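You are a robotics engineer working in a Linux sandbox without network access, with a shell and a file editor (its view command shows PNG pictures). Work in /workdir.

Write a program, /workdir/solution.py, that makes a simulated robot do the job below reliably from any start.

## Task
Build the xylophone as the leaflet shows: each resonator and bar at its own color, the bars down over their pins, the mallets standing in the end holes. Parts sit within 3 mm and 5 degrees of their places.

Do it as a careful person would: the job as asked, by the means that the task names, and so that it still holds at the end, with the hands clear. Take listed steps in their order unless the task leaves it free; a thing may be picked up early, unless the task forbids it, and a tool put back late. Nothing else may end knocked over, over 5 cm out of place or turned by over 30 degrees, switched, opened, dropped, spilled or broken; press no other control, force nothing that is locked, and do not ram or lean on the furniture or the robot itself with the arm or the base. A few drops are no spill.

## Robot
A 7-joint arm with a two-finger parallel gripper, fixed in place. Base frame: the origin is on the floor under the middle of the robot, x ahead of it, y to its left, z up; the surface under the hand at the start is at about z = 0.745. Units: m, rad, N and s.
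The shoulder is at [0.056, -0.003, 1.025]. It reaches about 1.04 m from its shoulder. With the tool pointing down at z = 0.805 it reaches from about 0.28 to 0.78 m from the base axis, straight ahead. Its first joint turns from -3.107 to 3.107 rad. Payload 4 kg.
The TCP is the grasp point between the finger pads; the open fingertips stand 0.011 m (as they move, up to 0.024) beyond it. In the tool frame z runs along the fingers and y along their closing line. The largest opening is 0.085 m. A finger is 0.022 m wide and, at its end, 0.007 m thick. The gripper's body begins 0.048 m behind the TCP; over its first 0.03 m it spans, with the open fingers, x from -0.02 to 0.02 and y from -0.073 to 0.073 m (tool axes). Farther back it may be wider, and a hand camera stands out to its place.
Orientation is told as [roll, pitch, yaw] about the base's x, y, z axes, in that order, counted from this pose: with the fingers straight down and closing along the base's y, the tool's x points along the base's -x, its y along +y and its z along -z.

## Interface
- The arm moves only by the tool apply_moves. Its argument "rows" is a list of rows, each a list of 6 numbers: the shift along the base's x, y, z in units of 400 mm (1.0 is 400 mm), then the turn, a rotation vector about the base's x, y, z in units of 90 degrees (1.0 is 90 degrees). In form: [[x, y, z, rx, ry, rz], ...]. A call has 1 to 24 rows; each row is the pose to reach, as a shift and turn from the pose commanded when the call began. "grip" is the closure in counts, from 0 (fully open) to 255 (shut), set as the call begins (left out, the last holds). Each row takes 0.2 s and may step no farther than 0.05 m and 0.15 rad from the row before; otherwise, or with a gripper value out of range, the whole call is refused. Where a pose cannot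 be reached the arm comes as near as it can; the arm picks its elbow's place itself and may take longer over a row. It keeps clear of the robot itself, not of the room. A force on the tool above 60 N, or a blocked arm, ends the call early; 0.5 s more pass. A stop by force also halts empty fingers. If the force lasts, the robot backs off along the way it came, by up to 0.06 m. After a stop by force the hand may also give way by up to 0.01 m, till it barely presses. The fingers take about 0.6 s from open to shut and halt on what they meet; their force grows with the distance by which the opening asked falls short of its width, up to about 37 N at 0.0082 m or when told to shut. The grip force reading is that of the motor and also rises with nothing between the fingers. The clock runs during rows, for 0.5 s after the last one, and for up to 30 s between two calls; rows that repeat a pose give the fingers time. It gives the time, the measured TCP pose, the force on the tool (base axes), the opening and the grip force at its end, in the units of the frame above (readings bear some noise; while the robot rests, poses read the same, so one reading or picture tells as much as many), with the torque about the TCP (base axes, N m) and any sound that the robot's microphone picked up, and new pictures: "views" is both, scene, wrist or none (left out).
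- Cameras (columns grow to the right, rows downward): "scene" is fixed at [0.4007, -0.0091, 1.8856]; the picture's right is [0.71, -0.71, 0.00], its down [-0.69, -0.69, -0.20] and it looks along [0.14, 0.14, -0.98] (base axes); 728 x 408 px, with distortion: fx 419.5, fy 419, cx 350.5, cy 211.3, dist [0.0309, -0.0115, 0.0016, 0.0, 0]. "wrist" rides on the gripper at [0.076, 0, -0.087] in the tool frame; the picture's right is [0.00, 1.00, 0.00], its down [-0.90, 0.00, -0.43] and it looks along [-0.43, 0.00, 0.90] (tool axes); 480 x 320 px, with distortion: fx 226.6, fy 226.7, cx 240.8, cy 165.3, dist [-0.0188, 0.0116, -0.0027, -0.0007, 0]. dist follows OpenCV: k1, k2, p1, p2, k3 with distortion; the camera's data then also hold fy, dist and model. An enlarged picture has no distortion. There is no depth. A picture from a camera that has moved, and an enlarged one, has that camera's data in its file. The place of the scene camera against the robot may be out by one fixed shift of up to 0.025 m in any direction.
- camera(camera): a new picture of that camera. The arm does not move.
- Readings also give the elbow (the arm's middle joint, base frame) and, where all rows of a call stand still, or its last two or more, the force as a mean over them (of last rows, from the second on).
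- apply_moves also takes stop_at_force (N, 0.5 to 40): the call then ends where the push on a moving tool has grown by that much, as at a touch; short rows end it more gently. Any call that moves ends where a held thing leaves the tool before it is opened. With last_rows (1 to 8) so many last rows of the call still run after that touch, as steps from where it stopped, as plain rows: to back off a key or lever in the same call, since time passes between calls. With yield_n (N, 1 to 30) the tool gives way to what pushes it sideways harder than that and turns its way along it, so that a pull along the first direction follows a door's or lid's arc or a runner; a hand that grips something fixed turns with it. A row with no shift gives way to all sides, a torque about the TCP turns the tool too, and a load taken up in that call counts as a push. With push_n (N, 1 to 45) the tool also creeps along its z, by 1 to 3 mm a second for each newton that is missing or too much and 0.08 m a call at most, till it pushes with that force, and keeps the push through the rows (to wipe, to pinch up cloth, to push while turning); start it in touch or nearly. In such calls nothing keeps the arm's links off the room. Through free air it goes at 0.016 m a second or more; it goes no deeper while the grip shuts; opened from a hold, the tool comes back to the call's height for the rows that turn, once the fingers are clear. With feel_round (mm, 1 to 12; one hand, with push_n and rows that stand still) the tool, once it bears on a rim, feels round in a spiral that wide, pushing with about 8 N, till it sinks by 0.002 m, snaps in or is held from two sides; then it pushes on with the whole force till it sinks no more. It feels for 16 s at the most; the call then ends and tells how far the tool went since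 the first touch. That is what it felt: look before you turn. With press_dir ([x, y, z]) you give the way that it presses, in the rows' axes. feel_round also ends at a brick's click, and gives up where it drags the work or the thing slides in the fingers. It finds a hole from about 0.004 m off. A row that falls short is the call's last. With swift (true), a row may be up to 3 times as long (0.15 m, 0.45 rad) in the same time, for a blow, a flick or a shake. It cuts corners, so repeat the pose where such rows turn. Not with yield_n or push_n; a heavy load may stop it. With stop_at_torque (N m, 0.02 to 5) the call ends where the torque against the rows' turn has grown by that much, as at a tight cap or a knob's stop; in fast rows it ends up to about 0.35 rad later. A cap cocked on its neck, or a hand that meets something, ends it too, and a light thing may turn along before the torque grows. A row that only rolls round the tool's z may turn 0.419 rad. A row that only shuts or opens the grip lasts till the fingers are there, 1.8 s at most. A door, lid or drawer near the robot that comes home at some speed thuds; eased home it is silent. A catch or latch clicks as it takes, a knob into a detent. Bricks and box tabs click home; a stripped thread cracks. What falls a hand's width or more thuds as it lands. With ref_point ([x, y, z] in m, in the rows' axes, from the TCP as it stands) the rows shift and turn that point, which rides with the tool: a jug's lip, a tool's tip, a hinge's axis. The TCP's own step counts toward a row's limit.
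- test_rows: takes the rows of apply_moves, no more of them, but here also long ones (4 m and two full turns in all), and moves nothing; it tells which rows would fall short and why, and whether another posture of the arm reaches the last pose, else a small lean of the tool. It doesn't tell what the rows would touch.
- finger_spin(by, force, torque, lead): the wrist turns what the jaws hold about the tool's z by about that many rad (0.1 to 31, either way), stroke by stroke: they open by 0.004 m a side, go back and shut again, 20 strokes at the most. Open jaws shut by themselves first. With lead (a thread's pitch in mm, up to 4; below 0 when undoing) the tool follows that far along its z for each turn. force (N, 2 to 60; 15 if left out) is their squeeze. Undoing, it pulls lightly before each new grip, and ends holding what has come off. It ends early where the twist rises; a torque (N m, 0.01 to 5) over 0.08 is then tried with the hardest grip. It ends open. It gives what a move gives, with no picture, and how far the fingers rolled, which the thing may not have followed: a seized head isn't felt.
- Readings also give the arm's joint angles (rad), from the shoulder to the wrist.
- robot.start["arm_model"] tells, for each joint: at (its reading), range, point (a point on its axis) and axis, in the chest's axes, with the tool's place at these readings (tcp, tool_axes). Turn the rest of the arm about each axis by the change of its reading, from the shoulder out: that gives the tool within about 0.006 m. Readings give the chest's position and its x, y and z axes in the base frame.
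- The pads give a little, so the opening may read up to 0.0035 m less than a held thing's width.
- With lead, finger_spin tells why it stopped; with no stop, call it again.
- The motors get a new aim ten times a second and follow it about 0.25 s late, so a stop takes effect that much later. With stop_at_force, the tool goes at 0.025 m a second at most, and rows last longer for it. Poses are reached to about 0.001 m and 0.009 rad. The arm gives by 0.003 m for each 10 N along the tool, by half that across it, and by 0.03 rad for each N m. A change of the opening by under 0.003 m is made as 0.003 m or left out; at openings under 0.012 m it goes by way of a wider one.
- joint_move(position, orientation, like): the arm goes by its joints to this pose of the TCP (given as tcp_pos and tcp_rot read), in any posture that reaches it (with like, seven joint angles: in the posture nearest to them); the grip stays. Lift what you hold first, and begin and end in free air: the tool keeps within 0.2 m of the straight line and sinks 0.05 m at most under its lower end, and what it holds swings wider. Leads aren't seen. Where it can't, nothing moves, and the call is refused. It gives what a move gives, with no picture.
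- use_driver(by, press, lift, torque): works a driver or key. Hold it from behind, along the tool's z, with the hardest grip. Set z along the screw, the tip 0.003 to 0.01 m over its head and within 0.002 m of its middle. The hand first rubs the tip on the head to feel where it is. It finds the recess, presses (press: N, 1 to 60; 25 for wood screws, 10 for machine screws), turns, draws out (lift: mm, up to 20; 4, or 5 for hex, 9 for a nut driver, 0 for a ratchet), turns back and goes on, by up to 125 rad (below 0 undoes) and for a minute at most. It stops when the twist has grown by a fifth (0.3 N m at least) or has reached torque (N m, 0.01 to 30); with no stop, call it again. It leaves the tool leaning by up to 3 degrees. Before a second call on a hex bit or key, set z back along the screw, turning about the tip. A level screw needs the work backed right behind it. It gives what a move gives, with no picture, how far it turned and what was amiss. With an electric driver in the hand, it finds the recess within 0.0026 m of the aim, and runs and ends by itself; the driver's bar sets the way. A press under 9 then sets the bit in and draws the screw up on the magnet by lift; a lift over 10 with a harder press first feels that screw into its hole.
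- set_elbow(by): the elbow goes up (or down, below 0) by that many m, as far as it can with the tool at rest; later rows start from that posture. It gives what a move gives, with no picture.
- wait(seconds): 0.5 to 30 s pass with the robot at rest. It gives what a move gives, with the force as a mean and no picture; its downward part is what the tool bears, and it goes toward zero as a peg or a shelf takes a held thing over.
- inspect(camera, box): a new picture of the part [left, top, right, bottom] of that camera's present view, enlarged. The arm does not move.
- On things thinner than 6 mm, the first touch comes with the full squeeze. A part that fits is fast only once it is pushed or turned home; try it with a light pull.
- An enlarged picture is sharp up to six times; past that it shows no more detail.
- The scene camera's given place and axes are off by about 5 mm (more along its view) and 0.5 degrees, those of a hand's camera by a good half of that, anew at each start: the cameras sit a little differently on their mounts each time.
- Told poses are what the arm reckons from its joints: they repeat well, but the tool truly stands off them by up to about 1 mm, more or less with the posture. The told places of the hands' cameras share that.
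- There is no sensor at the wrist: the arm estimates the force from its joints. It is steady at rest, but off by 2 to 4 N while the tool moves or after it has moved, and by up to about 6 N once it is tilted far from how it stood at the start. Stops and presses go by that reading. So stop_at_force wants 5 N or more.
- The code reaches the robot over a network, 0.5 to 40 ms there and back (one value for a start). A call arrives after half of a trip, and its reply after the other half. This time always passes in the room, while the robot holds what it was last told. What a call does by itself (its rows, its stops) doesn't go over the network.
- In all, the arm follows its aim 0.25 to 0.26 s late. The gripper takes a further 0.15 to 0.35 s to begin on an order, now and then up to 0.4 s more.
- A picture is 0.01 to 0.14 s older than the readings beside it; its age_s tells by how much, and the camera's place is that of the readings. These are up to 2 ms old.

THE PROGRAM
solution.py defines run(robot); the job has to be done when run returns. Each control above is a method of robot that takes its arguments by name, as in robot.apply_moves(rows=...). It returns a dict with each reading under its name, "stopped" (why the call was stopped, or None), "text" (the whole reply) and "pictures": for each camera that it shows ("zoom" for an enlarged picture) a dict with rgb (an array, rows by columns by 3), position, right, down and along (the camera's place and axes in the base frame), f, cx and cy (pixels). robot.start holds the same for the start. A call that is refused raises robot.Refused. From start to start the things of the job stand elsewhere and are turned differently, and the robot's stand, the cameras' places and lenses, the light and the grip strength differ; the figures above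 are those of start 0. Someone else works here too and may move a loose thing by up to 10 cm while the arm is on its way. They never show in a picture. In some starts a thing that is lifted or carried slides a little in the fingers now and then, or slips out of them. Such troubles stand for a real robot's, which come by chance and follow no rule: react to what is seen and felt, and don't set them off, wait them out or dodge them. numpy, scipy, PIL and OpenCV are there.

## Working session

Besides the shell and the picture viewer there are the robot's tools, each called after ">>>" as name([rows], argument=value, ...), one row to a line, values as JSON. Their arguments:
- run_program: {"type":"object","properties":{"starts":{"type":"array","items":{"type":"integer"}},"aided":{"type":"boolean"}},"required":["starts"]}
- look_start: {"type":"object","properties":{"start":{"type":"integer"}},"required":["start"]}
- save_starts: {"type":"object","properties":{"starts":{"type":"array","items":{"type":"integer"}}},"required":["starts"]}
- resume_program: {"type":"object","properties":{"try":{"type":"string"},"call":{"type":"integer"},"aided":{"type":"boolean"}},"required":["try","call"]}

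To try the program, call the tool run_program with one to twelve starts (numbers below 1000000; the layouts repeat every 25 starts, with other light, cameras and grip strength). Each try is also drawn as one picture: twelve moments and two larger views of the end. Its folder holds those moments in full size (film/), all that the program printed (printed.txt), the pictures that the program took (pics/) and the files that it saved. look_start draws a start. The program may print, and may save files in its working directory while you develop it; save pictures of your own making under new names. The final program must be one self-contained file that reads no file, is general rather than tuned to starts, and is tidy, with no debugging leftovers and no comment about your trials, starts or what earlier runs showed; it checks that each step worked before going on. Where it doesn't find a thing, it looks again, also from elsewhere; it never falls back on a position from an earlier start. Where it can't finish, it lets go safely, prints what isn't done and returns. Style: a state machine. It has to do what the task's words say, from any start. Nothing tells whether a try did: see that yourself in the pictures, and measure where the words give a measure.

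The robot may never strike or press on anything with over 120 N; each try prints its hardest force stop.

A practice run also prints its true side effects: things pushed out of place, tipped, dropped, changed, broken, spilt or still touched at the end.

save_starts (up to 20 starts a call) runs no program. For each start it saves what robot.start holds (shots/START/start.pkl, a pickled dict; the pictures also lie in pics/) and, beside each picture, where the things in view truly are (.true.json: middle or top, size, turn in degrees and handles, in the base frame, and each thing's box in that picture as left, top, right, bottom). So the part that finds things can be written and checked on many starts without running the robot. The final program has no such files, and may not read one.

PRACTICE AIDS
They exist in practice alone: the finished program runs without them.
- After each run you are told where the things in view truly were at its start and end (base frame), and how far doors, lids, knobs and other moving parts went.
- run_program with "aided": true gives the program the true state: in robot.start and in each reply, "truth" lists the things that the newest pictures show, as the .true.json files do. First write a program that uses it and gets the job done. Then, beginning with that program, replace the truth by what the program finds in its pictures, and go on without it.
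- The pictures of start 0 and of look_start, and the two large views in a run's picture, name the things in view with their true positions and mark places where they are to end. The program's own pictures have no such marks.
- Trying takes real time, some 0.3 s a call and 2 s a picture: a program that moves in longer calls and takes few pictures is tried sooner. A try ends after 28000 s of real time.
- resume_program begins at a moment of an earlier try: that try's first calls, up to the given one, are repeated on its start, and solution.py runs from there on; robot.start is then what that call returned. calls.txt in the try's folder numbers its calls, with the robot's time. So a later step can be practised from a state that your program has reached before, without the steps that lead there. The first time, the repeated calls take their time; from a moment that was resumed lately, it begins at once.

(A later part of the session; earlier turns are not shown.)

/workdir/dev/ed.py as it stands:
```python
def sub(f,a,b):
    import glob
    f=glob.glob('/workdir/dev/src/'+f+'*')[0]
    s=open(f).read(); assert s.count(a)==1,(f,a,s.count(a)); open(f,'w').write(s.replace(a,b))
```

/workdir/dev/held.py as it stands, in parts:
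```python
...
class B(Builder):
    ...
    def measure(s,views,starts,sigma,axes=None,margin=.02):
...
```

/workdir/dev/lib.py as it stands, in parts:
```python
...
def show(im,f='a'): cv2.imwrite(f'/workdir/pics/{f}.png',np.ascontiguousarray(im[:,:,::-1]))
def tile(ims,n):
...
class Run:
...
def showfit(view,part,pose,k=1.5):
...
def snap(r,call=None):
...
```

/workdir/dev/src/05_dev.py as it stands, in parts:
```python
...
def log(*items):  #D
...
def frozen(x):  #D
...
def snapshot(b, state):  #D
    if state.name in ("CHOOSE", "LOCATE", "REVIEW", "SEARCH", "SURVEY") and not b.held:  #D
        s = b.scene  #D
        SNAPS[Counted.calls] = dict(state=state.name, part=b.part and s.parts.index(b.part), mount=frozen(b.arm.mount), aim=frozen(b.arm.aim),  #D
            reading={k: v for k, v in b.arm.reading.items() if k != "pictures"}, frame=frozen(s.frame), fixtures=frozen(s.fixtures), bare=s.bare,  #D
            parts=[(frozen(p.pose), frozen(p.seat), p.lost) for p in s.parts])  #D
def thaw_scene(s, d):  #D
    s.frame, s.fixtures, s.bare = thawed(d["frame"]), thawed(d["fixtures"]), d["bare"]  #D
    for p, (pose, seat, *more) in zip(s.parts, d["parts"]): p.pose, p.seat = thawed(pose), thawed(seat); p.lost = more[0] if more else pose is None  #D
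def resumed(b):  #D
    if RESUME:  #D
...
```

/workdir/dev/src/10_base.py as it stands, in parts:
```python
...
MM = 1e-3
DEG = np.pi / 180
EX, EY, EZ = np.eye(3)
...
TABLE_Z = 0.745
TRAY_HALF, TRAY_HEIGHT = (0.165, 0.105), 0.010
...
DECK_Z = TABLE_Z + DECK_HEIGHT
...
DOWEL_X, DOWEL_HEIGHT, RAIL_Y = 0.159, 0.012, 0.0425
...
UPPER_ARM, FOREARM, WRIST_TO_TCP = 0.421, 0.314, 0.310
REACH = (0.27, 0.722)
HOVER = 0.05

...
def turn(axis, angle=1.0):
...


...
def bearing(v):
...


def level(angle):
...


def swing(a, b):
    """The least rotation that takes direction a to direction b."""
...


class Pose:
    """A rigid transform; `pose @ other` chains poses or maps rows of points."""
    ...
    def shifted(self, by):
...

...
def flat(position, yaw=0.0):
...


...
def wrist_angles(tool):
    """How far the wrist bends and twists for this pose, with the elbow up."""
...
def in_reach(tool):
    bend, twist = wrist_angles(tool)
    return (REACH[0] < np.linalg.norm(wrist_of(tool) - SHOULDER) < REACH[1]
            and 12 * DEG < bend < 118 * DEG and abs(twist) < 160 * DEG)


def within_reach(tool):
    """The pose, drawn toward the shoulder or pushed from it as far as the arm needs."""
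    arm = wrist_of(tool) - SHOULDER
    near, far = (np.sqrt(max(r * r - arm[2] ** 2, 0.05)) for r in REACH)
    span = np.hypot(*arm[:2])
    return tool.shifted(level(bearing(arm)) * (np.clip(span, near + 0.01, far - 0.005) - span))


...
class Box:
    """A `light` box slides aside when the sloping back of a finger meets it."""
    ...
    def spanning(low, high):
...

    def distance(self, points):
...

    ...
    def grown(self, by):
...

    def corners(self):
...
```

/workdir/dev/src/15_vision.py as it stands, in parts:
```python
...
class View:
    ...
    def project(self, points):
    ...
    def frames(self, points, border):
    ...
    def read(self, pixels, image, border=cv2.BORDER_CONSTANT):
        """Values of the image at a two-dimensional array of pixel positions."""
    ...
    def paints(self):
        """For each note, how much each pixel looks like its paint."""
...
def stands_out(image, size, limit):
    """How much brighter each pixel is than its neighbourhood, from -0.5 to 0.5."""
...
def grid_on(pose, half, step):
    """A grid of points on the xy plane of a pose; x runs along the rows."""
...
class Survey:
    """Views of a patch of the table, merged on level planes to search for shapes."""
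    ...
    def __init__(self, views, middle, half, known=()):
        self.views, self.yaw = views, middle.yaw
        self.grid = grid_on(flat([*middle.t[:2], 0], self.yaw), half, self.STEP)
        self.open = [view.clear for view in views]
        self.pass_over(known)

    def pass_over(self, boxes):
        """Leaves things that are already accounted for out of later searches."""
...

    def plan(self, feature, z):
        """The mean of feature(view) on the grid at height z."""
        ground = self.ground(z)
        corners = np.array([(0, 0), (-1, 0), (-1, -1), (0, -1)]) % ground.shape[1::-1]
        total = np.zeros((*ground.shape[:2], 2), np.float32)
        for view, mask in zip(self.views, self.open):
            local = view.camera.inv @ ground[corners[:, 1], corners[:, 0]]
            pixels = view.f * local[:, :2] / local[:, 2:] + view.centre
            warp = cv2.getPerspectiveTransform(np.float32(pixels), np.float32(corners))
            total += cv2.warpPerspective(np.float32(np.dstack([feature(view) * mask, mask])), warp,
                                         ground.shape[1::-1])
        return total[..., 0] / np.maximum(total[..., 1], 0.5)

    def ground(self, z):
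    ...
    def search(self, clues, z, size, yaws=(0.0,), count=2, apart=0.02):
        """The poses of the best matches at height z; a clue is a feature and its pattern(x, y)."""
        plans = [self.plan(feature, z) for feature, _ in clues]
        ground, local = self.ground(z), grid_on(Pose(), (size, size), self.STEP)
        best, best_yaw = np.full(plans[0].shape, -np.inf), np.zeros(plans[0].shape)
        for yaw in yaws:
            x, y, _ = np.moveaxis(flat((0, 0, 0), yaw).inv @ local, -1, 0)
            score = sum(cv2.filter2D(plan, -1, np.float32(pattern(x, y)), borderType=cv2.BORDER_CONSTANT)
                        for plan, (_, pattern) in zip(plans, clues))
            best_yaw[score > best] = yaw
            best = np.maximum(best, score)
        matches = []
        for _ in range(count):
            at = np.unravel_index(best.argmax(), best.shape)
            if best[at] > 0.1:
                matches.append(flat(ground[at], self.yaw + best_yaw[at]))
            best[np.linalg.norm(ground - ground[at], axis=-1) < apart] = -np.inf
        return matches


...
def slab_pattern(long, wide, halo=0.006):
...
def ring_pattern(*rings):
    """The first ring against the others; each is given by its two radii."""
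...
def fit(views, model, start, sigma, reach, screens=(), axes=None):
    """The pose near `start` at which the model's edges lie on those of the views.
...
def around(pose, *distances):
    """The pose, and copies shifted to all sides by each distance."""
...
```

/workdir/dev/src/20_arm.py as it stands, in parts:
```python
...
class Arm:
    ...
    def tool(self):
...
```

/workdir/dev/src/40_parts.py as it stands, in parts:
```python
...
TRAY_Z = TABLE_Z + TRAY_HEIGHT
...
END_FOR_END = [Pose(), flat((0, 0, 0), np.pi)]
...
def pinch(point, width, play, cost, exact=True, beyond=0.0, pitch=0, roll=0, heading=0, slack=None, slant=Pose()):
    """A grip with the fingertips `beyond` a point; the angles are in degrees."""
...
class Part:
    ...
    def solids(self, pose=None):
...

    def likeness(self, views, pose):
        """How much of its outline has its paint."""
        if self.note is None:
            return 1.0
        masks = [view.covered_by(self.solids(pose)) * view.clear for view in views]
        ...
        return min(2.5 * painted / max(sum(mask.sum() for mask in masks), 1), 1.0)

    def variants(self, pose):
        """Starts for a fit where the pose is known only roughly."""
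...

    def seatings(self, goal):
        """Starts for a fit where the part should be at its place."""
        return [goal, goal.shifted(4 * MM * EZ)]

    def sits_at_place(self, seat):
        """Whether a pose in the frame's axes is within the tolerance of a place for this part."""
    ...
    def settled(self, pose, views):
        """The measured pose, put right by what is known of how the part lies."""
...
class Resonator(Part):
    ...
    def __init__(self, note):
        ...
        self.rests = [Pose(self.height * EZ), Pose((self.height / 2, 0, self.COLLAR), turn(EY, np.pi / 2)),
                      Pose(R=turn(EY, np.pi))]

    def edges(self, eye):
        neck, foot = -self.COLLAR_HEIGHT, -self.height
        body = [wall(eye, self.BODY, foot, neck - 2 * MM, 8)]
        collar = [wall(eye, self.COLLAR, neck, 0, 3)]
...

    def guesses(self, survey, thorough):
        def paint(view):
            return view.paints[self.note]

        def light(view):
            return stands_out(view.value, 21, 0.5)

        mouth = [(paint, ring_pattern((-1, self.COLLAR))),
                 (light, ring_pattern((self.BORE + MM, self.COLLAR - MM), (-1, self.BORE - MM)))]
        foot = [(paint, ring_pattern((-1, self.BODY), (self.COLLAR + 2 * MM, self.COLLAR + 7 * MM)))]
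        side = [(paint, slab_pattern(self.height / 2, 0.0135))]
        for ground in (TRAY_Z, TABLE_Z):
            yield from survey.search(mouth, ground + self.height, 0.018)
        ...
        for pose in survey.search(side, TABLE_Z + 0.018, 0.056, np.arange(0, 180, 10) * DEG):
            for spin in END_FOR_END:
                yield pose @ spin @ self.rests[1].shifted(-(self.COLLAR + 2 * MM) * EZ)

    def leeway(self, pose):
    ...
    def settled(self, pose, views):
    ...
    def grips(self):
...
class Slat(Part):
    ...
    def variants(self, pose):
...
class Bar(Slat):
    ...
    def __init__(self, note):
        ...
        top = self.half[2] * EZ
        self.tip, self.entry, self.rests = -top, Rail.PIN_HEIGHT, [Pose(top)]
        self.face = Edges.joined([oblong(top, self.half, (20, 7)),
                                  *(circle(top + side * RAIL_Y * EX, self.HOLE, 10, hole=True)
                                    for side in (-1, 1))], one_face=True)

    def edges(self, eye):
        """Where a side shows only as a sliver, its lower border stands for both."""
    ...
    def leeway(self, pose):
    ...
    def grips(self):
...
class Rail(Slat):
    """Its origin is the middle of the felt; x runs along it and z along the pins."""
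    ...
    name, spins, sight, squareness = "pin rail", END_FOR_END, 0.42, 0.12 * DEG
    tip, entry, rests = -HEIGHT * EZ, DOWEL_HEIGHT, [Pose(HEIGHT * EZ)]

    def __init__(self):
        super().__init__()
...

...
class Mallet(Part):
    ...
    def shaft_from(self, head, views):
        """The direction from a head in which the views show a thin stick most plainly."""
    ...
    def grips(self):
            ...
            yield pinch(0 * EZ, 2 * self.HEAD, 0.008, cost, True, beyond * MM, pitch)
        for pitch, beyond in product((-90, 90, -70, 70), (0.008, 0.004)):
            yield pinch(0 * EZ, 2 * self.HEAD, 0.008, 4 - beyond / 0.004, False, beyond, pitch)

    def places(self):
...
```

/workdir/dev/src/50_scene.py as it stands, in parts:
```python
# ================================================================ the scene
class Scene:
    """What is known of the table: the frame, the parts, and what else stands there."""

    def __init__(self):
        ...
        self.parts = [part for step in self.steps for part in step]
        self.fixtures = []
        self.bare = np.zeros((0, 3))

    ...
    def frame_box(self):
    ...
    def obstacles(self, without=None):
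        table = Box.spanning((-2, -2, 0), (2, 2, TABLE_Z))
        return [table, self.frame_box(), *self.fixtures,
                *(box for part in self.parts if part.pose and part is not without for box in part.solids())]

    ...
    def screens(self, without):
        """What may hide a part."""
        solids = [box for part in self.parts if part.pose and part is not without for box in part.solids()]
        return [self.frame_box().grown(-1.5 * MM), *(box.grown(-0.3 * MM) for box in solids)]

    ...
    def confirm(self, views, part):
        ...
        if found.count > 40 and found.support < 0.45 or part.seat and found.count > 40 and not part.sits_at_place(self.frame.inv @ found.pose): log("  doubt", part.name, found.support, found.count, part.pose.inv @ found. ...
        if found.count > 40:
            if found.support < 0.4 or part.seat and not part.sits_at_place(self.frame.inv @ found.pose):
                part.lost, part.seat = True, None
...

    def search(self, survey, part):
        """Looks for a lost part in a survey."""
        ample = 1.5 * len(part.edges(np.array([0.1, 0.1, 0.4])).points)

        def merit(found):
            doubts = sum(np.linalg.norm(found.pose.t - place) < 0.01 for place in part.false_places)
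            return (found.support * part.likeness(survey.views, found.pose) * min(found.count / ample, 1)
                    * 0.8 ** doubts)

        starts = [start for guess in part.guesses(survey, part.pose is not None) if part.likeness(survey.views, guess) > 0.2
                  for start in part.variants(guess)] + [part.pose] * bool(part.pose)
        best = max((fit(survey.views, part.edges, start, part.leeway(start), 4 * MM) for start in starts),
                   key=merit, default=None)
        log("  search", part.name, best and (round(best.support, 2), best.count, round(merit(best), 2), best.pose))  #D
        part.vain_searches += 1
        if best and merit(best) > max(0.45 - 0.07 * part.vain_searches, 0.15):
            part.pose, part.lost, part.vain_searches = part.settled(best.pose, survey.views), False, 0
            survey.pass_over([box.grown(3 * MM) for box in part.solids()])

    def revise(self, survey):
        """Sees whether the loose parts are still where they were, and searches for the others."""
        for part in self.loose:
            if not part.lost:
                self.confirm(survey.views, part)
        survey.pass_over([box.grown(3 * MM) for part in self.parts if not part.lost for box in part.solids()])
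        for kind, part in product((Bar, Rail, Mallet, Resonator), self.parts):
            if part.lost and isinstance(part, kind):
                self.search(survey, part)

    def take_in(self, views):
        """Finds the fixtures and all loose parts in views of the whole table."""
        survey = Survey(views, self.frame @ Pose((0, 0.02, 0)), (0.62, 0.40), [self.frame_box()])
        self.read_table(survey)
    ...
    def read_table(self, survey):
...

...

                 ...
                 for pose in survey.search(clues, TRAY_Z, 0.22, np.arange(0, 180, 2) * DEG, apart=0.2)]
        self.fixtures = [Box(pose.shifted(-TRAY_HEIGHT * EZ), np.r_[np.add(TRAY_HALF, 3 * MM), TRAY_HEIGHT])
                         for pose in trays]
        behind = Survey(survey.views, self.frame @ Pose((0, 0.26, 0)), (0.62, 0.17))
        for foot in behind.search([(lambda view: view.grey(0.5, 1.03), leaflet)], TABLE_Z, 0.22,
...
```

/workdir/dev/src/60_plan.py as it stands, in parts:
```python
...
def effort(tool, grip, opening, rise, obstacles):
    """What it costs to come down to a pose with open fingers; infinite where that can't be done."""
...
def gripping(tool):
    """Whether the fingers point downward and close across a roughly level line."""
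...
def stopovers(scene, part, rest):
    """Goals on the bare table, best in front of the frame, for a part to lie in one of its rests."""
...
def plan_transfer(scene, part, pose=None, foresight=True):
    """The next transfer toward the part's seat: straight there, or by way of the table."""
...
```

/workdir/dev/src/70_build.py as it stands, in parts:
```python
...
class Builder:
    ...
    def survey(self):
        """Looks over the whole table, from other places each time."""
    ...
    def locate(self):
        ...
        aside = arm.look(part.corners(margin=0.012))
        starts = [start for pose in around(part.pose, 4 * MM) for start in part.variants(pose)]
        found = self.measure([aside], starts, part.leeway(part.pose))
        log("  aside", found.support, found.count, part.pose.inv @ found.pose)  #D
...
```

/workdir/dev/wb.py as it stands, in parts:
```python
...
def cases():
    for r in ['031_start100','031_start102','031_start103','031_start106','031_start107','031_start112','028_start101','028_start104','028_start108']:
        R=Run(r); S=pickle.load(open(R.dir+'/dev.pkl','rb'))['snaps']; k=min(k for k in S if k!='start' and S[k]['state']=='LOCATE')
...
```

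```bash
cd /workdir/dev && python3 - <<'EOF'
from ed import sub
# ---- wrist limit
sub('10','REACH = (0.27, 0.722)\n','REACH, BEND = (0.27, 0.722), (12 * DEG, 114 * DEG)\n')
sub('10','and 12 * DEG < bend < 118 * DEG and abs(twist) < 160 * DEG)','and BEND[0] < bend < BEND[1] and abs(twist) < 160 * DEG)')
sub('10','''    return tool.shifted(level(bearing(arm)) * (np.clip(span, near + 0.01, far - 0.005) - span))''',
'''    shift = np.clip(span, near + 0.01, far - 0.005) - span
    poses = [tool.shifted(level(bearing(arm)) * (shift - nearer)) for nearer in np.arange(0, 0.1, 0.01)]
    return next((pose for pose in poses if wrist_angles(pose)[0] < BEND[1]), poses[0])''')
# ---- survey helpers
sub('15','''    def plan(self, feature, z):''','''    def fill(self, feature, shapes):
        """The mean of feature(view) over each row of points."""
        total = seen = 0
        for view, mask in zip(self.views, self.open):
            pixels = view.project(shapes)
            total += view.read(pixels, np.float32(feature(view) * mask)).sum(axis=1)
            seen += view.read(pixels, mask).sum(axis=1)
        return total / np.maximum(seen, 1.5 * shapes.shape[1])

    def plan(self, feature, z):''')
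# ---- parts
sub('40','''    def likeness(self, views, pose):''','''    def clue(self, view):
        """How much each pixel looks like the part."""
        return view.paints[self.note]

    def fallen(self, survey):
        """Guesses for a part that may lie at any height and slope; `lyings` are its poses about the
        middle of its `outline`."""
        long, wide = self.outline
        poses = [match @ Pose(shift * long * EX, turn(EY, pitch * DEG))
                 for z in np.arange(TABLE_Z + 0.012, DECK_Z + 0.06, 0.008)
                 for match in survey.search([(self.clue, slab_pattern(long, wide))], z, long + 0.014,
                                            np.arange(0, np.pi, 0.005 / long), apart=0.05)
                 for shift, pitch in product((0, -0.1, 0.1, -0.2, 0.2), (0, *range(-63, 64, 6)))]
        poses = [pose for pose in poses if pose.t[2] - long * abs(pose.R[2, 0]) > TABLE_Z]
        core = np.array([(x * long, y * wide, 0) for x in np.linspace(-1, 1, 13) for y in (-0.8, 0, 0.8)])
        chosen = []
        for index in np.argsort(-survey.fill(self.clue, np.array([pose @ core for pose in poses]))) if poses else []:
            if len(chosen) < 12 and all(np.abs(poses[index] @ core - pose @ core).max() > 0.01 for pose in chosen):
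                chosen.append(poses[index])
        return [pose @ lying for pose in chosen for lying in self.lyings]

    def likeness(self, views, pose):''')
sub('40','''    def seatings(self, goal):
        """Starts for a fit where the part should be at its place."""''','''    def vicinity(self, pose):
        """Starts for a fit where the part may be some millimetres off, or more along its length."""
        near = around(pose, 4 * MM) + [pose @ Pose(along * MM * EX) for along in (-9, 9, -15, 15, -21, 21)]
        return [start for other in near for start in self.variants(other)]

    def seatings(self, goal):
        """Starts for a fit where the part should be at its place."""''')
sub('40','''                      Pose(R=turn(EY, np.pi))]

''','''                      Pose(R=turn(EY, np.pi))]
        self.outline = self.height / 2, 0.0135
        self.lyings = [spin @ self.rests[1].shifted(-self.COLLAR * EZ) for spin in END_FOR_END]

''')
sub('40','''    def guesses(self, survey, thorough):
        def paint(view):
            return view.paints[self.note]

        def light(view):
            return stands_out(view.value, 21, 0.5)

        mouth = [(paint, ring_pattern((-1, self.COLLAR))),
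                 (light, ring_pattern((self.BORE + MM, self.COLLAR - MM), (-1, self.BORE - MM)))]
        foot = [(paint, ring_pattern((-1, self.BODY), (self.COLLAR + 2 * MM, self.COLLAR + 7 * MM)))]
        side = [(paint, slab_pattern(self.height / 2, 0.0135))]
''','''    def guesses(self, survey):
        mouth = [(self.clue, ring_pattern((-1, self.COLLAR))),
                 (lambda view: stands_out(view.value, 21, 0.5),
                  ring_pattern((self.BORE + MM, self.COLLAR - MM), (-1, self.BORE - MM)))]
        foot = [(self.clue, ring_pattern((-1, self.BODY), (self.COLLAR + 2 * MM, self.COLLAR + 7 * MM)))]
        side = [(self.clue, slab_pattern(*self.outline))]
''')
sub('40','''            for spin in END_FOR_END:
                yield pose @ spin @ self.rests[1].shifted(-(self.COLLAR + 2 * MM) * EZ)''','''            yield from (pose.shifted(-2 * MM * EZ) @ lying for lying in self.lyings)''')
sub('40','''        self.tip, self.entry, self.rests = -top, Rail.PIN_HEIGHT, [Pose(top)]
''','''        self.tip, self.entry, self.rests = -top, Rail.PIN_HEIGHT, [Pose(top)]
        self.outline, self.lyings = self.half[:2], [Pose(-top / 2)]
''')
sub('40','''    def guesses(self, survey, thorough):
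        top = [(lambda view: view.paints[self.note], slab_pattern(*self.half[:2]))]
''','''    def guesses(self, survey):
        top = [(self.clue, slab_pattern(*self.outline))]
''')
sub('40','''    tip, entry, rests = -HEIGHT * EZ, DOWEL_HEIGHT, [Pose(HEIGHT * EZ)]
''','''    tip, entry, rests = -HEIGHT * EZ, DOWEL_HEIGHT, [Pose(HEIGHT * EZ)]
    outline, lyings = FELT_HALF, [Pose()]
''')
sub('40','''    def guesses(self, survey, thorough):
        felt = [(lambda view: stands_out(view.value * (1 - view.saturation), 15, 0.3),
                 slab_pattern(*self.FELT_HALF))]
''','''    def clue(self, view):
        return stands_out(view.value * (1 - view.saturation), 15, 0.3)

    def guesses(self, survey):
        felt = [(self.clue, slab_pattern(*self.outline))]
''')
sub('40','''    def guesses(self, survey, thorough):
        head = [(lambda view: -stands_out(view.value, 61, 0.6),
                 ring_pattern((-1, self.HEAD), (self.HEAD + 2 * MM, self.HEAD + 7 * MM)))]
        yield from survey.search(head, TRAY_Z + self.LENGTH, 0.022, count=5)
        for z in np.arange(TABLE_Z + self.HEAD, DECK_Z + 0.05, 0.012) if thorough else ():
            for pose in survey.search(head, z, 0.022, count=4):
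                yield Pose(pose.t, swing(EZ, -self.shaft_from(pose.t, survey.views)))
''','''    def clue(self, view):
        return -stands_out(view.value, 61, 0.6)

    def heads(self, survey, z, count):
        spot = ring_pattern((-1, self.HEAD), (self.HEAD + 2 * MM, self.HEAD + 7 * MM))
        return survey.search([(self.clue, spot)], z, 0.022, count=count)

    def guesses(self, survey):
        return self.heads(survey, TRAY_Z + self.LENGTH, 5)

    def fallen(self, survey):
        return [Pose(head.t, swing(EZ, -self.shaft_from(head.t, survey.views)))
                for z in np.arange(TABLE_Z + self.HEAD, DECK_Z + 0.08, 0.012) for head in self.heads(survey, z, 4)]
''')
s=open('src/50_scene.py').read()
a=s.index("    def search(self, survey, part):"); b=s.index("    def revise(self, survey):")
s=s[:a]+'''    def search(self, survey, part):
        """Looks for a lost part in a survey: where it would stand, then where it may have fallen."""
        ample = 1.5 * len(part.edges(np.array([0.1, 0.1, 0.4])).points)
        kin = [other for other in self.parts if not other.lost and other.note == part.note]
        taken = [box.grown(3 * MM) for other in kin for box in other.solids()]

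        def merit(found):
            doubts = sum(np.linalg.norm(found.pose.t - place) < 0.01 for place in part.false_places)
            doubts += 9 * any(box.distance(found.pose.t) < -2 * MM for box in taken)
            return (found.support * part.likeness(survey.views, found.pose) * min(found.count / ample, 1)
                    * 0.8 ** doubts)

        def fits(starts):
            return [fit(survey.views, part.edges, start, part.leeway(start), 4 * MM) for start in starts]

        def likely(guesses):
            return [start for guess in guesses if part.likeness(survey.views, guess) > 0.2
                    for start in part.variants(guess)]

        found = fits(likely(part.guesses(survey)) + [part.pose] * bool(part.pose))
        if (part.pose or part.vain_searches) and max(map(merit, found), default=0) < 0.65:
            found += fits(likely(part.fallen(survey) + part.fallen(survey.with_only(taken))))
        best = max(found, key=merit, default=None)
        if best and best.support < 0.6:
            best = max([best, *fits(part.vicinity(best.pose))], key=merit)
        log("  search", part.name, best and (round(best.support, 2), best.count, round(merit(best), 2), best.pose))  #D
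        part.vain_searches += 1
        if best and merit(best) > max(0.5 - 0.07 * part.vain_searches, 0.15):
            part.pose, part.lost, part.vain_searches = part.settled(best.pose, survey.views), False, 0
            survey.pass_over([box.grown(3 * MM) for box in part.solids()])

'''+s[b:]
open('src/50_scene.py','w').write(s)
sub('15','''    def fill(self, feature, shapes):''','''    def with_only(self, known):
        """The same survey, with nothing but these boxes passed over."""
        return Survey(self.views, self.middle, self.half, known)

    def fill(self, feature, shapes):''')
sub('15','''        self.views, self.yaw = views, middle.yaw
        self.grid = grid_on(flat([*middle.t[:2], 0], self.yaw), half, self.STEP)''','''        self.views, self.middle, self.half = views, middle, half
        self.grid = grid_on(flat([*middle.t[:2], 0], middle.yaw), half, self.STEP)''')
sub('15','matches.append(flat(ground[at], self.yaw + best_yaw[at]))','matches.append(flat(ground[at], self.middle.yaw + best_yaw[at]))')
sub('70','''        starts = [start for pose in around(part.pose, 4 * MM) for start in part.variants(pose)]
        found = self.measure([aside], starts, part.leeway(part.pose))''','''        found = self.measure([aside], part.vicinity(part.pose), part.leeway(part.pose))''')
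EOF
grep -n "SEARCH\|SURVEY" /workdir/runs/032_start113/log.txt /workdir/runs/032_start117/log.txt | head -20; grep -n -A6 "SEARCH" /workdir/runs/032_start113/log.txt | head -24 | cut -c1-140
```

```text
/workdir/runs/032_start113/log.txt:5:32 #15 SURVEY None
/workdir/runs/032_start113/log.txt:147:287 #145 SEARCH blue resonator
/workdir/runs/032_start113/log.txt:151:294 #151 SURVEY blue resonator
/workdir/runs/032_start113/log.txt:163:348 #181 SEARCH blue resonator
/workdir/runs/032_start113/log.txt:173:367 #196 SEARCH blue resonator
/workdir/runs/032_start113/log.txt:217:431 #241 SEARCH blue resonator
/workdir/runs/032_start113/log.txt:219:439 #247 SURVEY blue resonator
/workdir/runs/032_start113/log.txt:230:490 #276 SEARCH blue resonator
/workdir/runs/032_start113/log.txt:232:498 #282 SURVEY blue resonator
/workdir/runs/032_start113/log.txt:244:545 #312 SEARCH blue resonator
/workdir/runs/032_start113/log.txt:246:553 #318 SURVEY blue resonator
/workdir/runs/032_start113/log.txt:261:604 #351 SEARCH blue resonator
/workdir/runs/032_start113/log.txt:263:612 #357 SURVEY blue resonator
/workdir/runs/032_start113/log.txt:271:644 #380 SURVEY blue resonator
/workdir/runs/032_start117/log.txt:5:32 #15 SURVEY None
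/workdir/runs/032_start117/log.txt:309:537 #297 SEARCH teal bar
/workdir/runs/032_start117/log.txt:408:706 #397 SEARCH mallet
/workdir/runs/032_start117/log.txt:418:726 #412 SEARCH mallet
/workdir/runs/032_start117/log.txt:428:747 #427 SEARCH mallet
/workdir/runs/032_start117/log.txt:456:795 #458 SEARCH mallet
147:287 #145 SEARCH blue resonator
148-  doubt mallet 0.32 74 <8.7 -4.0 -0.3 y0.0 t3.1>
149-  search mallet 0.30 131 0.30 <359.6 -338.6 935.2 y0.1 t4.7>
150-  search blue resonator 0.39 170 0.39 <541.0 -282.7 764.1 y-81.5 t91.1>
151-294 #151 SURVEY blue resonator
152-  elbow 0.51 [-0.3, 0.0, 0.5, 1.7, -0.1, 1.3, 0.5] [-0.5, 0.0, -0.1]
153-  elbow 0.83 [-0.2, 0.7, 0.5, 0.7, -0.2, 1.5, -1.3] [-0.0, 0.1, 0.3]
--
163:348 #181 SEARCH blue resonator
164-  search blue resonator 0.48 148 0.38 <541.6 -283.9 764.1 y-81.4 t94.8>
165-356 #187 CHOOSE blue resonator
166-356 #187 LOCATE blue resonator
167-  aside 0.55 44 <-0.1 1.1 2.3 y-0.0 t3.5>
168-SETBACK blue resonator there is no way to grip the part
169-360 #189 RECOVER blue resonator
--
173:367 #196 SEARCH blue resonator
174-  search blue resonator 0.39 148 0.39 <550.9 -332.7 763.4 y-79.1 t89.8>
175-375 #202 CHOOSE blue resonator
176-375 #202 LOCATE purple resonator
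177-  aside 0.74 66 <-1.6 -0.0 0.2 y-0.0 t1.0>
178-  plan 0.32 <-0.0 -0.0 14.3 y0.0 t180.0> seat tool <369.8 -356.2 859.7 y-45.0 t180.0> -45.00
179-  above 0.75 0.79 66 <0.3 -0.1 0.6 y0.0 t0.0> <370.1 -356.4 796.0 y0.0 t0.0>
--
```

```bash
cd /workdir/dev && cat >> lib.py <<'EOF'
def views_after(r,call,n):
    R=Run(r); idx=[i for i,f in enumerate(R.files) if int(os.path.basename(f).split('_')[0])>call][:n]
    return [R.view(i) for i in idx]
def redo_search(r,call):
    s=snap(r,call); part=next(p for p in s.parts if p.lost and p.pose); V=views_after(r,call,3)
    t=time.time(); s.revise(Survey(V,Pose(np.r_[part.pose.t[:2],TABLE_Z+.04]),(.3,.3),[s.frame_box()])); print(r,call,'took %.1f'%(time.time()-t))
    return s,part,V
EOF
ls /workdir/runs/032_start113/pics | sed -n '70,76p' | tr '\n' ' '; python3 - <<'EOF'
from lib import *
ims=[]
for r,c in [('032_start113',145),('032_start113',181),('032_start117',297),('032_start117',397),('028_start104',440)]:
    try:
        s,part,V=redo_search(r,c); ims.append(showfit(V[1],part,part.pose,1.0))
        if not part.lost:
            t=plan_transfer(s,part); print('   plan',t and (t.cost,t.seat is not None))
    except Exception as e: print(r,c,repr(e))
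show(tile(ims,3))
EOF
```

```text
112_zoom.png 114_zoom.json 114_zoom.png 116_zoom.json 116_zoom.png 122_zoom.json 122_zoom.png   search blue resonator 0.74 78 0.58 <548.7 -315.4 802.7 y0.0 t0.7>
032_start113 145 took 4.3
   plan (np.float64(1.1325454204320398), True)
  search blue resonator 0.00 0 0.00 <541.0 -282.7 764.1 y-82.9 t91.1>
032_start113 181 took 3.4
  search teal bar 0.86 115 0.79 <437.8 285.6 761.8 y87.5 t0.6>
032_start117 297 took 0.6
   plan (np.float64(3.184751871650722), True)
  search mallet 0.50 76 0.36 <567.4 -60.4 791.1 y27.8 t75.7>
032_start117 397 took 3.6
  search mallet 0.51 222 0.51 <537.2 -71.1 854.7 y14.4 t52.4>
028_start104 440 took 8.7
   plan None
```

View /workdir/pics/a.png

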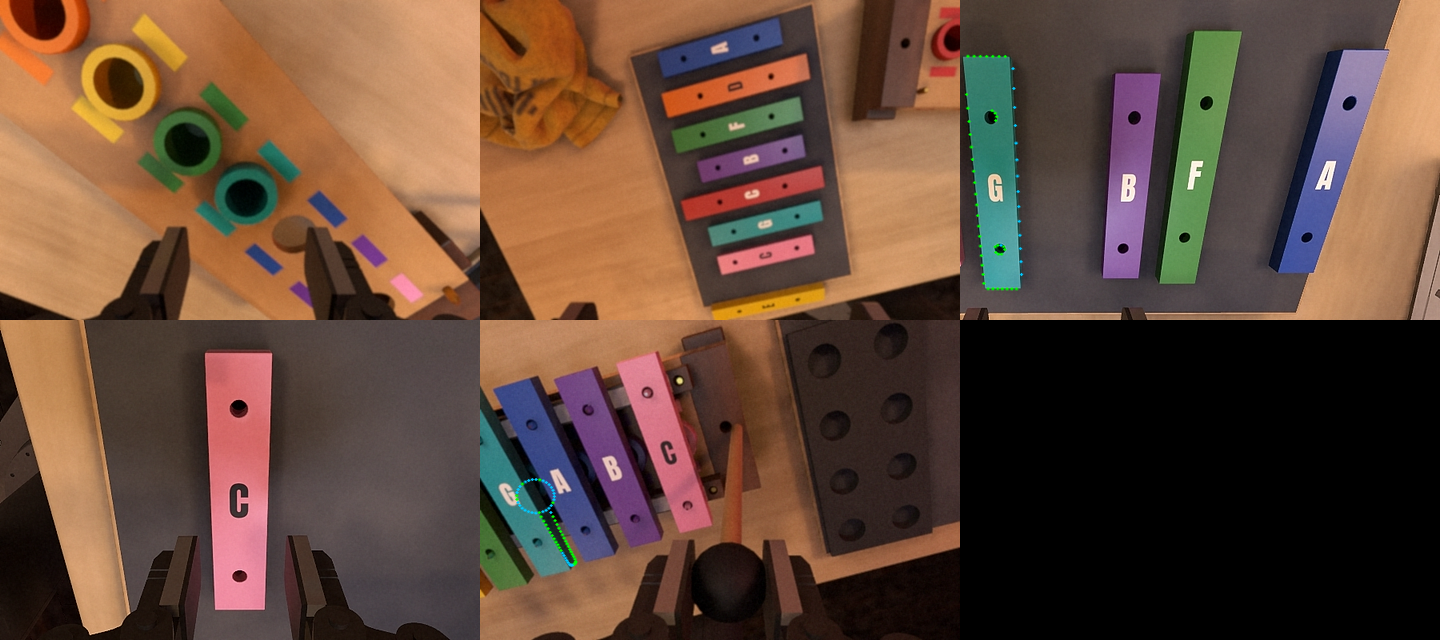

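```bash
cd /workdir/runs/032_start113 && sed -n '143,152p' calls.txt | cut -c1-100; ls pics | grep png | sed -n '1,12p' | tr '\n' ' '; grep -c inspect calls.txt; ls pics/*zoom.png | wc -l
```

```text
143 284.7 s inspect
144 286.7 s apply_moves
145 286.7 s inspect
146 289.8 s apply_moves
147 289.8 s inspect
148 292.1 s apply_moves
149 292.1 s inspect
150 294.5 s apply_moves
151 294.5 s inspect
152 300.7 s apply_moves
000_scene.png 000_wrist.png 001_zoom.png 006_zoom.png 008_zoom.png 011_zoom.png 013_zoom.png 016_zoom.png 018_zoom.png 022_zoom.png 025_zoom.png 027_zoom.png 166
166
```

```bash
cd /workdir/dev && python3 - <<'EOF'
s=open('lib.py').read()
a=s.index('def views_after'); b=s.index('def redo_search')
s=s[:a]+'''def views_after(r,call,n):
    R=Run(r); C=[int(l.split()[0]) for l in open(R.dir+'/calls.txt') if 'inspect' in l][-len(R.pics):]
    return [R.view(i) for i,c in enumerate(C) if c>call][:n] if n<0 else [R.view(i) for i in [i for i,c in enumerate(C) if c>call][:n]]
'''+s[b:]
open('lib.py','w').write(s)
EOF
cat > ts.py <<'EOF'
from lib import *
ims=[]
for a in sys.argv[1:]:
    r,c=a.split(':'); c=int(c)
    s,part,V=redo_search(r,c); ims.append(showfit(V[1],part,part.pose,1.0))
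    if not part.lost:
        t=plan_transfer(s,part); print('   plan',t and (round(t.cost,1),t.seat is not None))
show(tile(ims,3))
EOF
python3 ts.py 032_start113:145 032_start113:181 032_start117:297 032_start117:397 028_start104:440
```

```text
  doubt mallet 0.32 74 <8.7 -4.0 -0.3 y0.0 t3.1>
  search mallet 0.54 210 0.54 <512.7 -169.9 829.4 y0.6 t66.8>
  search blue resonator 0.47 180 0.47 <541.9 -288.9 751.9 y-82.5 t127.5>
032_start113 145 took 12.4
   plan (np.float64(7.5), False)
  search blue resonator 0.72 202 0.72 <546.7 -285.7 789.9 y97.7 t64.6>
032_start113 181 took 5.5
   plan (np.float64(8.3), False)
  search teal bar 0.89 204 0.89 <437.6 285.7 761.2 y87.7 t5.0>
032_start117 297 took 0.6
   plan (np.float64(3.0), True)
  search mallet 0.68 226 0.68 <709.2 52.1 760.9 y31.8 t89.5>
032_start117 397 took 5.7
   plan None
  search mallet 0.76 234 0.76 <683.0 -216.0 757.2 y-76.2 t95.3>
028_start104 440 took 6.2
   plan (np.float64(3.0), False)
```

View /workdir/pics/a.png

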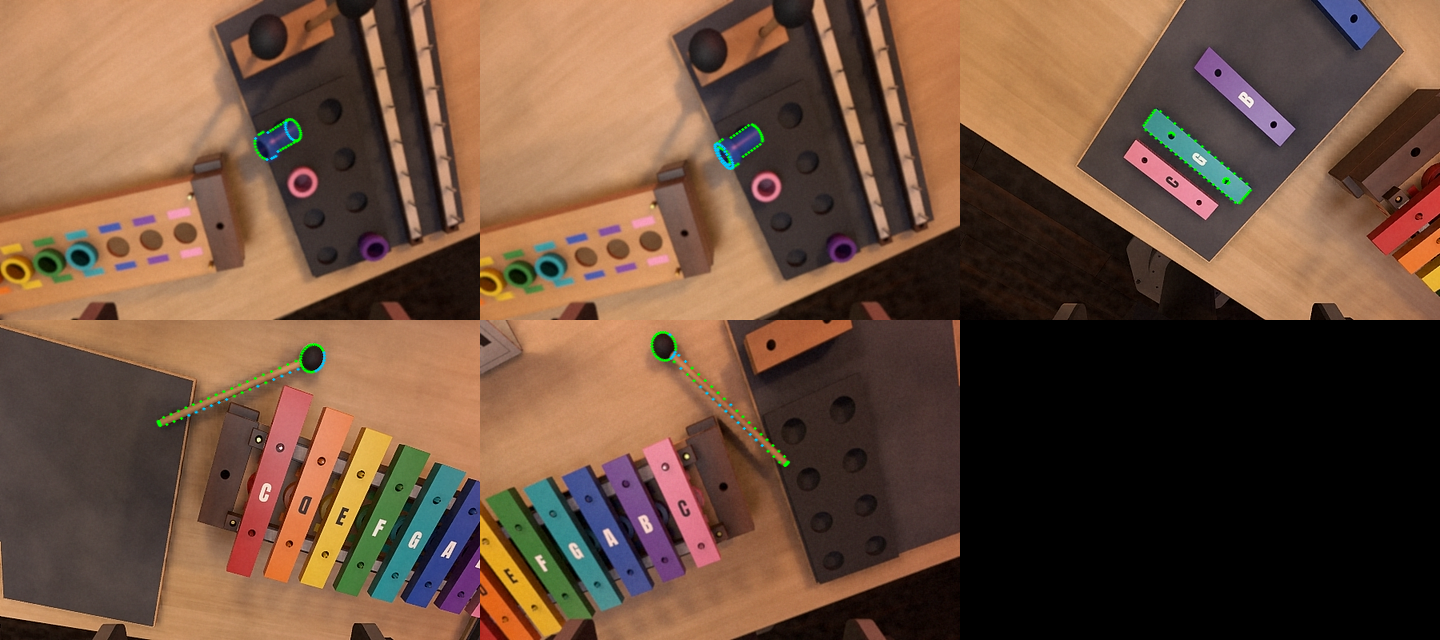

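```bash
cd /workdir/dev && python3 - <<'EOF'
from ed import sub
sub('50','''        taken = [box.grown(3 * MM) for other in kin for box in other.solids()]

        def merit(found):
            doubts = sum(np.linalg.norm(found.pose.t - place) < 0.01 for place in part.false_places)
            doubts += 9 * any(box.distance(found.pose.t) < -2 * MM for box in taken)
            return (found.support * part.likeness(survey.views, found.pose) * min(found.count / ample, 1)
                    * 0.8 ** doubts)

        def fits(starts):
            return [fit(survey.views, part.edges, start, part.leeway(start), 4 * MM) for start in starts]
''','''        taken = [box.grown(3 * MM) for other in kin for box in other.solids()]
        solid = [TABLE, self.frame_box(), *self.trays, *(box for other in kin for box in other.solids())]

        def merit(found):
            doubts = sum(np.linalg.norm(found.pose.t - place) < 0.01 for place in part.false_places)
            if not part.sits_at_place(self.frame.inv @ found.pose):
                points = found.pose @ shape
                doubts += 20 * np.mean(np.min([box.distance(points) for box in solid], axis=0) < -3.5 * MM)
            return (found.support * part.likeness(survey.views, found.pose) * min(found.count / ample, 1)
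                    * 0.8 ** doubts)

        def fits(starts):
            return [fit(survey.views, part.edges, start, part.leeway(start), 4 * MM, solid[1:2]) for start in starts]
''')
sub('50','''        ample = 1.5 * len(part.edges(np.array([0.1, 0.1, 0.4])).points)
''','''        shape = part.edges(np.array([0.1, 0.1, 0.4])).points
''')
sub('50','''part.likeness(survey.views, found.pose) * min(found.count / ample, 1)
                    * 0.8 ** doubts)''','''part.likeness(survey.views, found.pose) * 0.8 ** doubts
                    * min(found.count / (1.5 * len(shape)), 1))''')
sub('50','''4 * MM, solid[1:2]) for start in starts]''','''4 * MM, [self.frame_box().grown(-2 * MM)])
                    for start in starts]''')
sub('50','''        table = Box.spanning((-2, -2, 0), (2, 2, TABLE_Z))
        return [table, self.frame_box(), *self.fixtures,''','''        return [TABLE, self.frame_box(), *self.trays, *self.fixtures,''')
sub('50','''class Scene:''','''TABLE = Box.spanning((-2, -2, 0), (2, 2, TABLE_Z))


class Scene:''')
sub('50','''        self.fixtures = []
        self.bare''','''        self.trays, self.fixtures = [], []
        self.bare''')
sub('50','''        self.fixtures = [Box(pose.shifted(-TRAY_HEIGHT * EZ), np.r_[np.add(TRAY_HALF, 3 * MM), TRAY_HEIGHT])
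                         for pose in trays]
''','''        self.trays = [Box(pose.shifted(-TRAY_HEIGHT * EZ), np.r_[np.add(TRAY_HALF, 3 * MM), TRAY_HEIGHT])
                      for pose in trays]
        self.fixtures = []
''')
sub('50','''        solids = [box for part in self.parts if part.pose and part is not without for box in part.solids()]
        return [self.frame_box()''','''        solids = [box for part in self.parts if not part.lost and part is not without for box in part.solids()]
        return [self.frame_box()''')
sub('50','''        if found.count > 40:
            if found.support < 0.4 or''','''        if found.count > 40 and any(view.frames(part.corners(), 5).all() for view in views):
            if found.support < 0.4 or''')
sub('05','fixtures=frozen(s.fixtures)','fixtures=frozen(s.trays + s.fixtures)')
sub('05','''d["bare"]  #D
    for p''','''d["bare"]  #D
    s.trays, s.fixtures = s.fixtures[:2], s.fixtures[2:]  #D
    for p''')
sub('40','''        for pitch, beyond in product((-90, 90, -70, 70), (0.008, 0.004)):
            yield pinch(0 * EZ, 2 * self.HEAD, 0.008, 4 - beyond / 0.004, False, beyond, pitch)
''','''        for pitch, heading in product((-90, 90, -70, 70, -110, 110), (0, 180)):
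            for (play, beyond), skew in product(((8, 8), (4, 4)), (0, -25, 25, -45, 45)):
                yield pinch(0 * EZ, 2 * self.HEAD, play * MM, 4 - beyond / 4 + abs(skew) / 15, False,
                            beyond * MM, pitch, 0, heading + skew)
            for along in (0.04, 0.08, 0.12, 0.16):
                yield pinch(-along * EZ, 2 * self.SHAFT, 0.005, 3 + along / 0.03, False, 0.003, pitch, 0, heading)
''')
EOF
python3 - <<'EOF'
from lib import *
V=views_after('032_start113',145,3); print([v.camera.t.round(3) for v in V])
EOF
python3 ts.py 032_start113:145 032_start113:181 032_start113:241 032_start113:276 032_start117:397 032_start117:412
```

```text
[array([ 0.47, -0.35,  1.17]), array([ 0.61, -0.3 ,  1.18]), array([ 0.58, -0.14,  1.17])]
  doubt mallet 0.32 74 <8.7 -4.0 -0.3 y0.0 t3.1>
  search blue resonator 0.72 238 0.72 <546.4 -285.9 790.4 y98.6 t63.2>
032_start113 145 took 5.8
   plan (np.float64(8.3), False)
  search blue resonator 0.72 202 0.72 <546.7 -285.7 789.9 y97.7 t64.6>
032_start113 181 took 5.6
   plan (np.float64(8.3), False)
  search blue resonator 0.65 168 0.65 <545.7 -284.9 784.6 y97.4 t74.3>
032_start113 241 took 5.6
   plan (np.float64(9.1), False)
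  search blue resonator 0.74 202 0.74 <546.6 -285.6 790.1 y97.7 t64.6>
032_start113 276 took 5.4
   plan None
  search mallet 0.69 216 0.69 <709.2 52.1 760.9 y31.8 t89.5>
032_start117 397 took 5.7
   plan (np.float64(4.9), False)
  search mallet 0.87 232 0.87 <710.5 52.7 758.1 y122.4 t90.2>
032_start117 412 took 1.7
   plan None
```

View /workdir/pics/a.png

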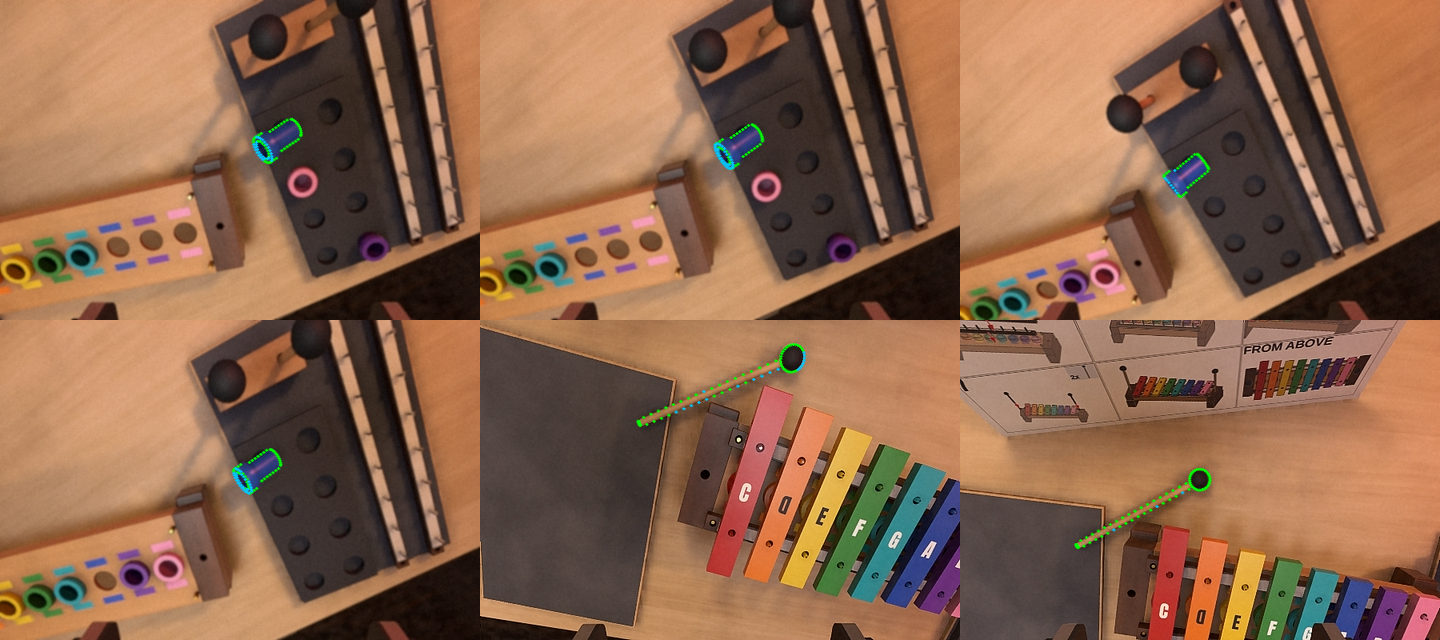

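```bash
cd /workdir/dev && Q=1 python3 - <<'EOF'
from lib import *
s,part,V=redo_search('032_start113',276)
wrong=part.pose
st=Pose((.5466,-.2856,.7795),turn(EZ,bearing(wrong.R[:,2]))@turn(EY,np.pi/2))
f=fit(V,part.edges,st,part.leeway(st),4e-3); print(f.support,f.count,f.pose.t,f.pose.tilt/DEG)
ims=[]
for p in (wrong,f.pose):
    for v in V:
        im=showfit(v,part,p,6); c=((v.project(p@(part.tip/2))+.5)*6).astype(int); ims.append(im[c[1]-170:c[1]+170,c[0]-200:c[0]+200])
show(tile(ims,3))
s,part,V=redo_search('032_start117',412)
print([ (b.pose.t.round(3),b.half.round(3)) for b in s.fixtures], [(p.name,p.lost,p.seat is not None) for p in s.parts[-2:]])
print(len(stopovers(s,part,part.rests[0])))
obst=s.obstacles(part)
print(sorted([ (round(e,1),round(g.cost,1)) for g in part.grips() for sp in part.spins for t in [part.pose@sp@g.pose] if gripping(t) for e in [effort(t,g,g.opening,HOVER,obst)] if e<np.inf])[:5])
for c,goal,_ in stopovers(s,part,part.rests[0]): print(goal.t.round(2),round(bearing(goal.R[:,2])/DEG),plan_transfer(s,part,part.settled(goal,[]),False) is not None,end='; ')
EOF
```

```text
032_start113 276 took 5.3
0.50559336 168 [ 0.55 -0.28  0.78] 84.27132656405242
032_start117 412 took 1.5
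[(array([0.9 , 0.1 , 0.86]), array([0.23, 0.05, 0.18])), (array([ 0.63, -0.37,  0.76]), array([0.03, 0.02, 0.03])), (array([ 0.63, -0.3 ,  0.76]), array([0.03, 0.02, 0.03]))] [('mallet', False, False), ('mallet', False, False)]
35
[]
[ 0.38 -0.13  0.76] -96 True; [ 0.42 -0.12  0.76] -66 False; [ 0.46 -0.09  0.76] -36 False; [0.44 0.03 0.76] 54 False; [0.4  0.05 0.76] 84 True; [0.35 0.04 0.76] 114 True; [ 0.33 -0.11  0.76] -126 True; [ 0.4  -0.17  0.76] -96 True; [ 0.45 -0.17  0.76] -66 False; [ 0.47 -0.01  0.76] 54 False; [0.42 0.01 0.76] 84 False; [ 0.38 -0.    0.76] 114 True; [ 0.36 -0.16  0.76] -126 True; [ 0.37 -0.08  0.76] -96 True; [ 0.42 -0.07  0.76] -66 False; [0.43 0.08 0.76] 54 False; [0.39 0.1  0.76] 84 True; [0.35 0.09 0.76] 114 True; [ 0.33 -0.06  0.76] -126 False; [ 0.42 -0.09  0.76] -96 True; [0.44 0.08 0.76] 84 True; [0.39 0.08 0.76] 114 True; [ 0.38 -0.08  0.76] -126 True; [ 0.37 -0.21  0.76] -96 True; [ 0.42 -0.2   0.76] -66 False; [ 0.43 -0.05  0.76] 54 False; [ 0.39 -0.03  0.76] 84 True; [ 0.34 -0.04  0.76] 114 False; [ 0.33 -0.19  0.76] -126 True; [ 0.42 -0.04  0.76] -96 True; [ 0.46 -0.04  0.76] -66 False; [0.48 0.12 0.76] 54 False; [0.44 0.14 0.76] 84 True; [0.39 0.13 0.76] 114 True; [ 0.37 -0.03  0.76] -126 True; 
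```

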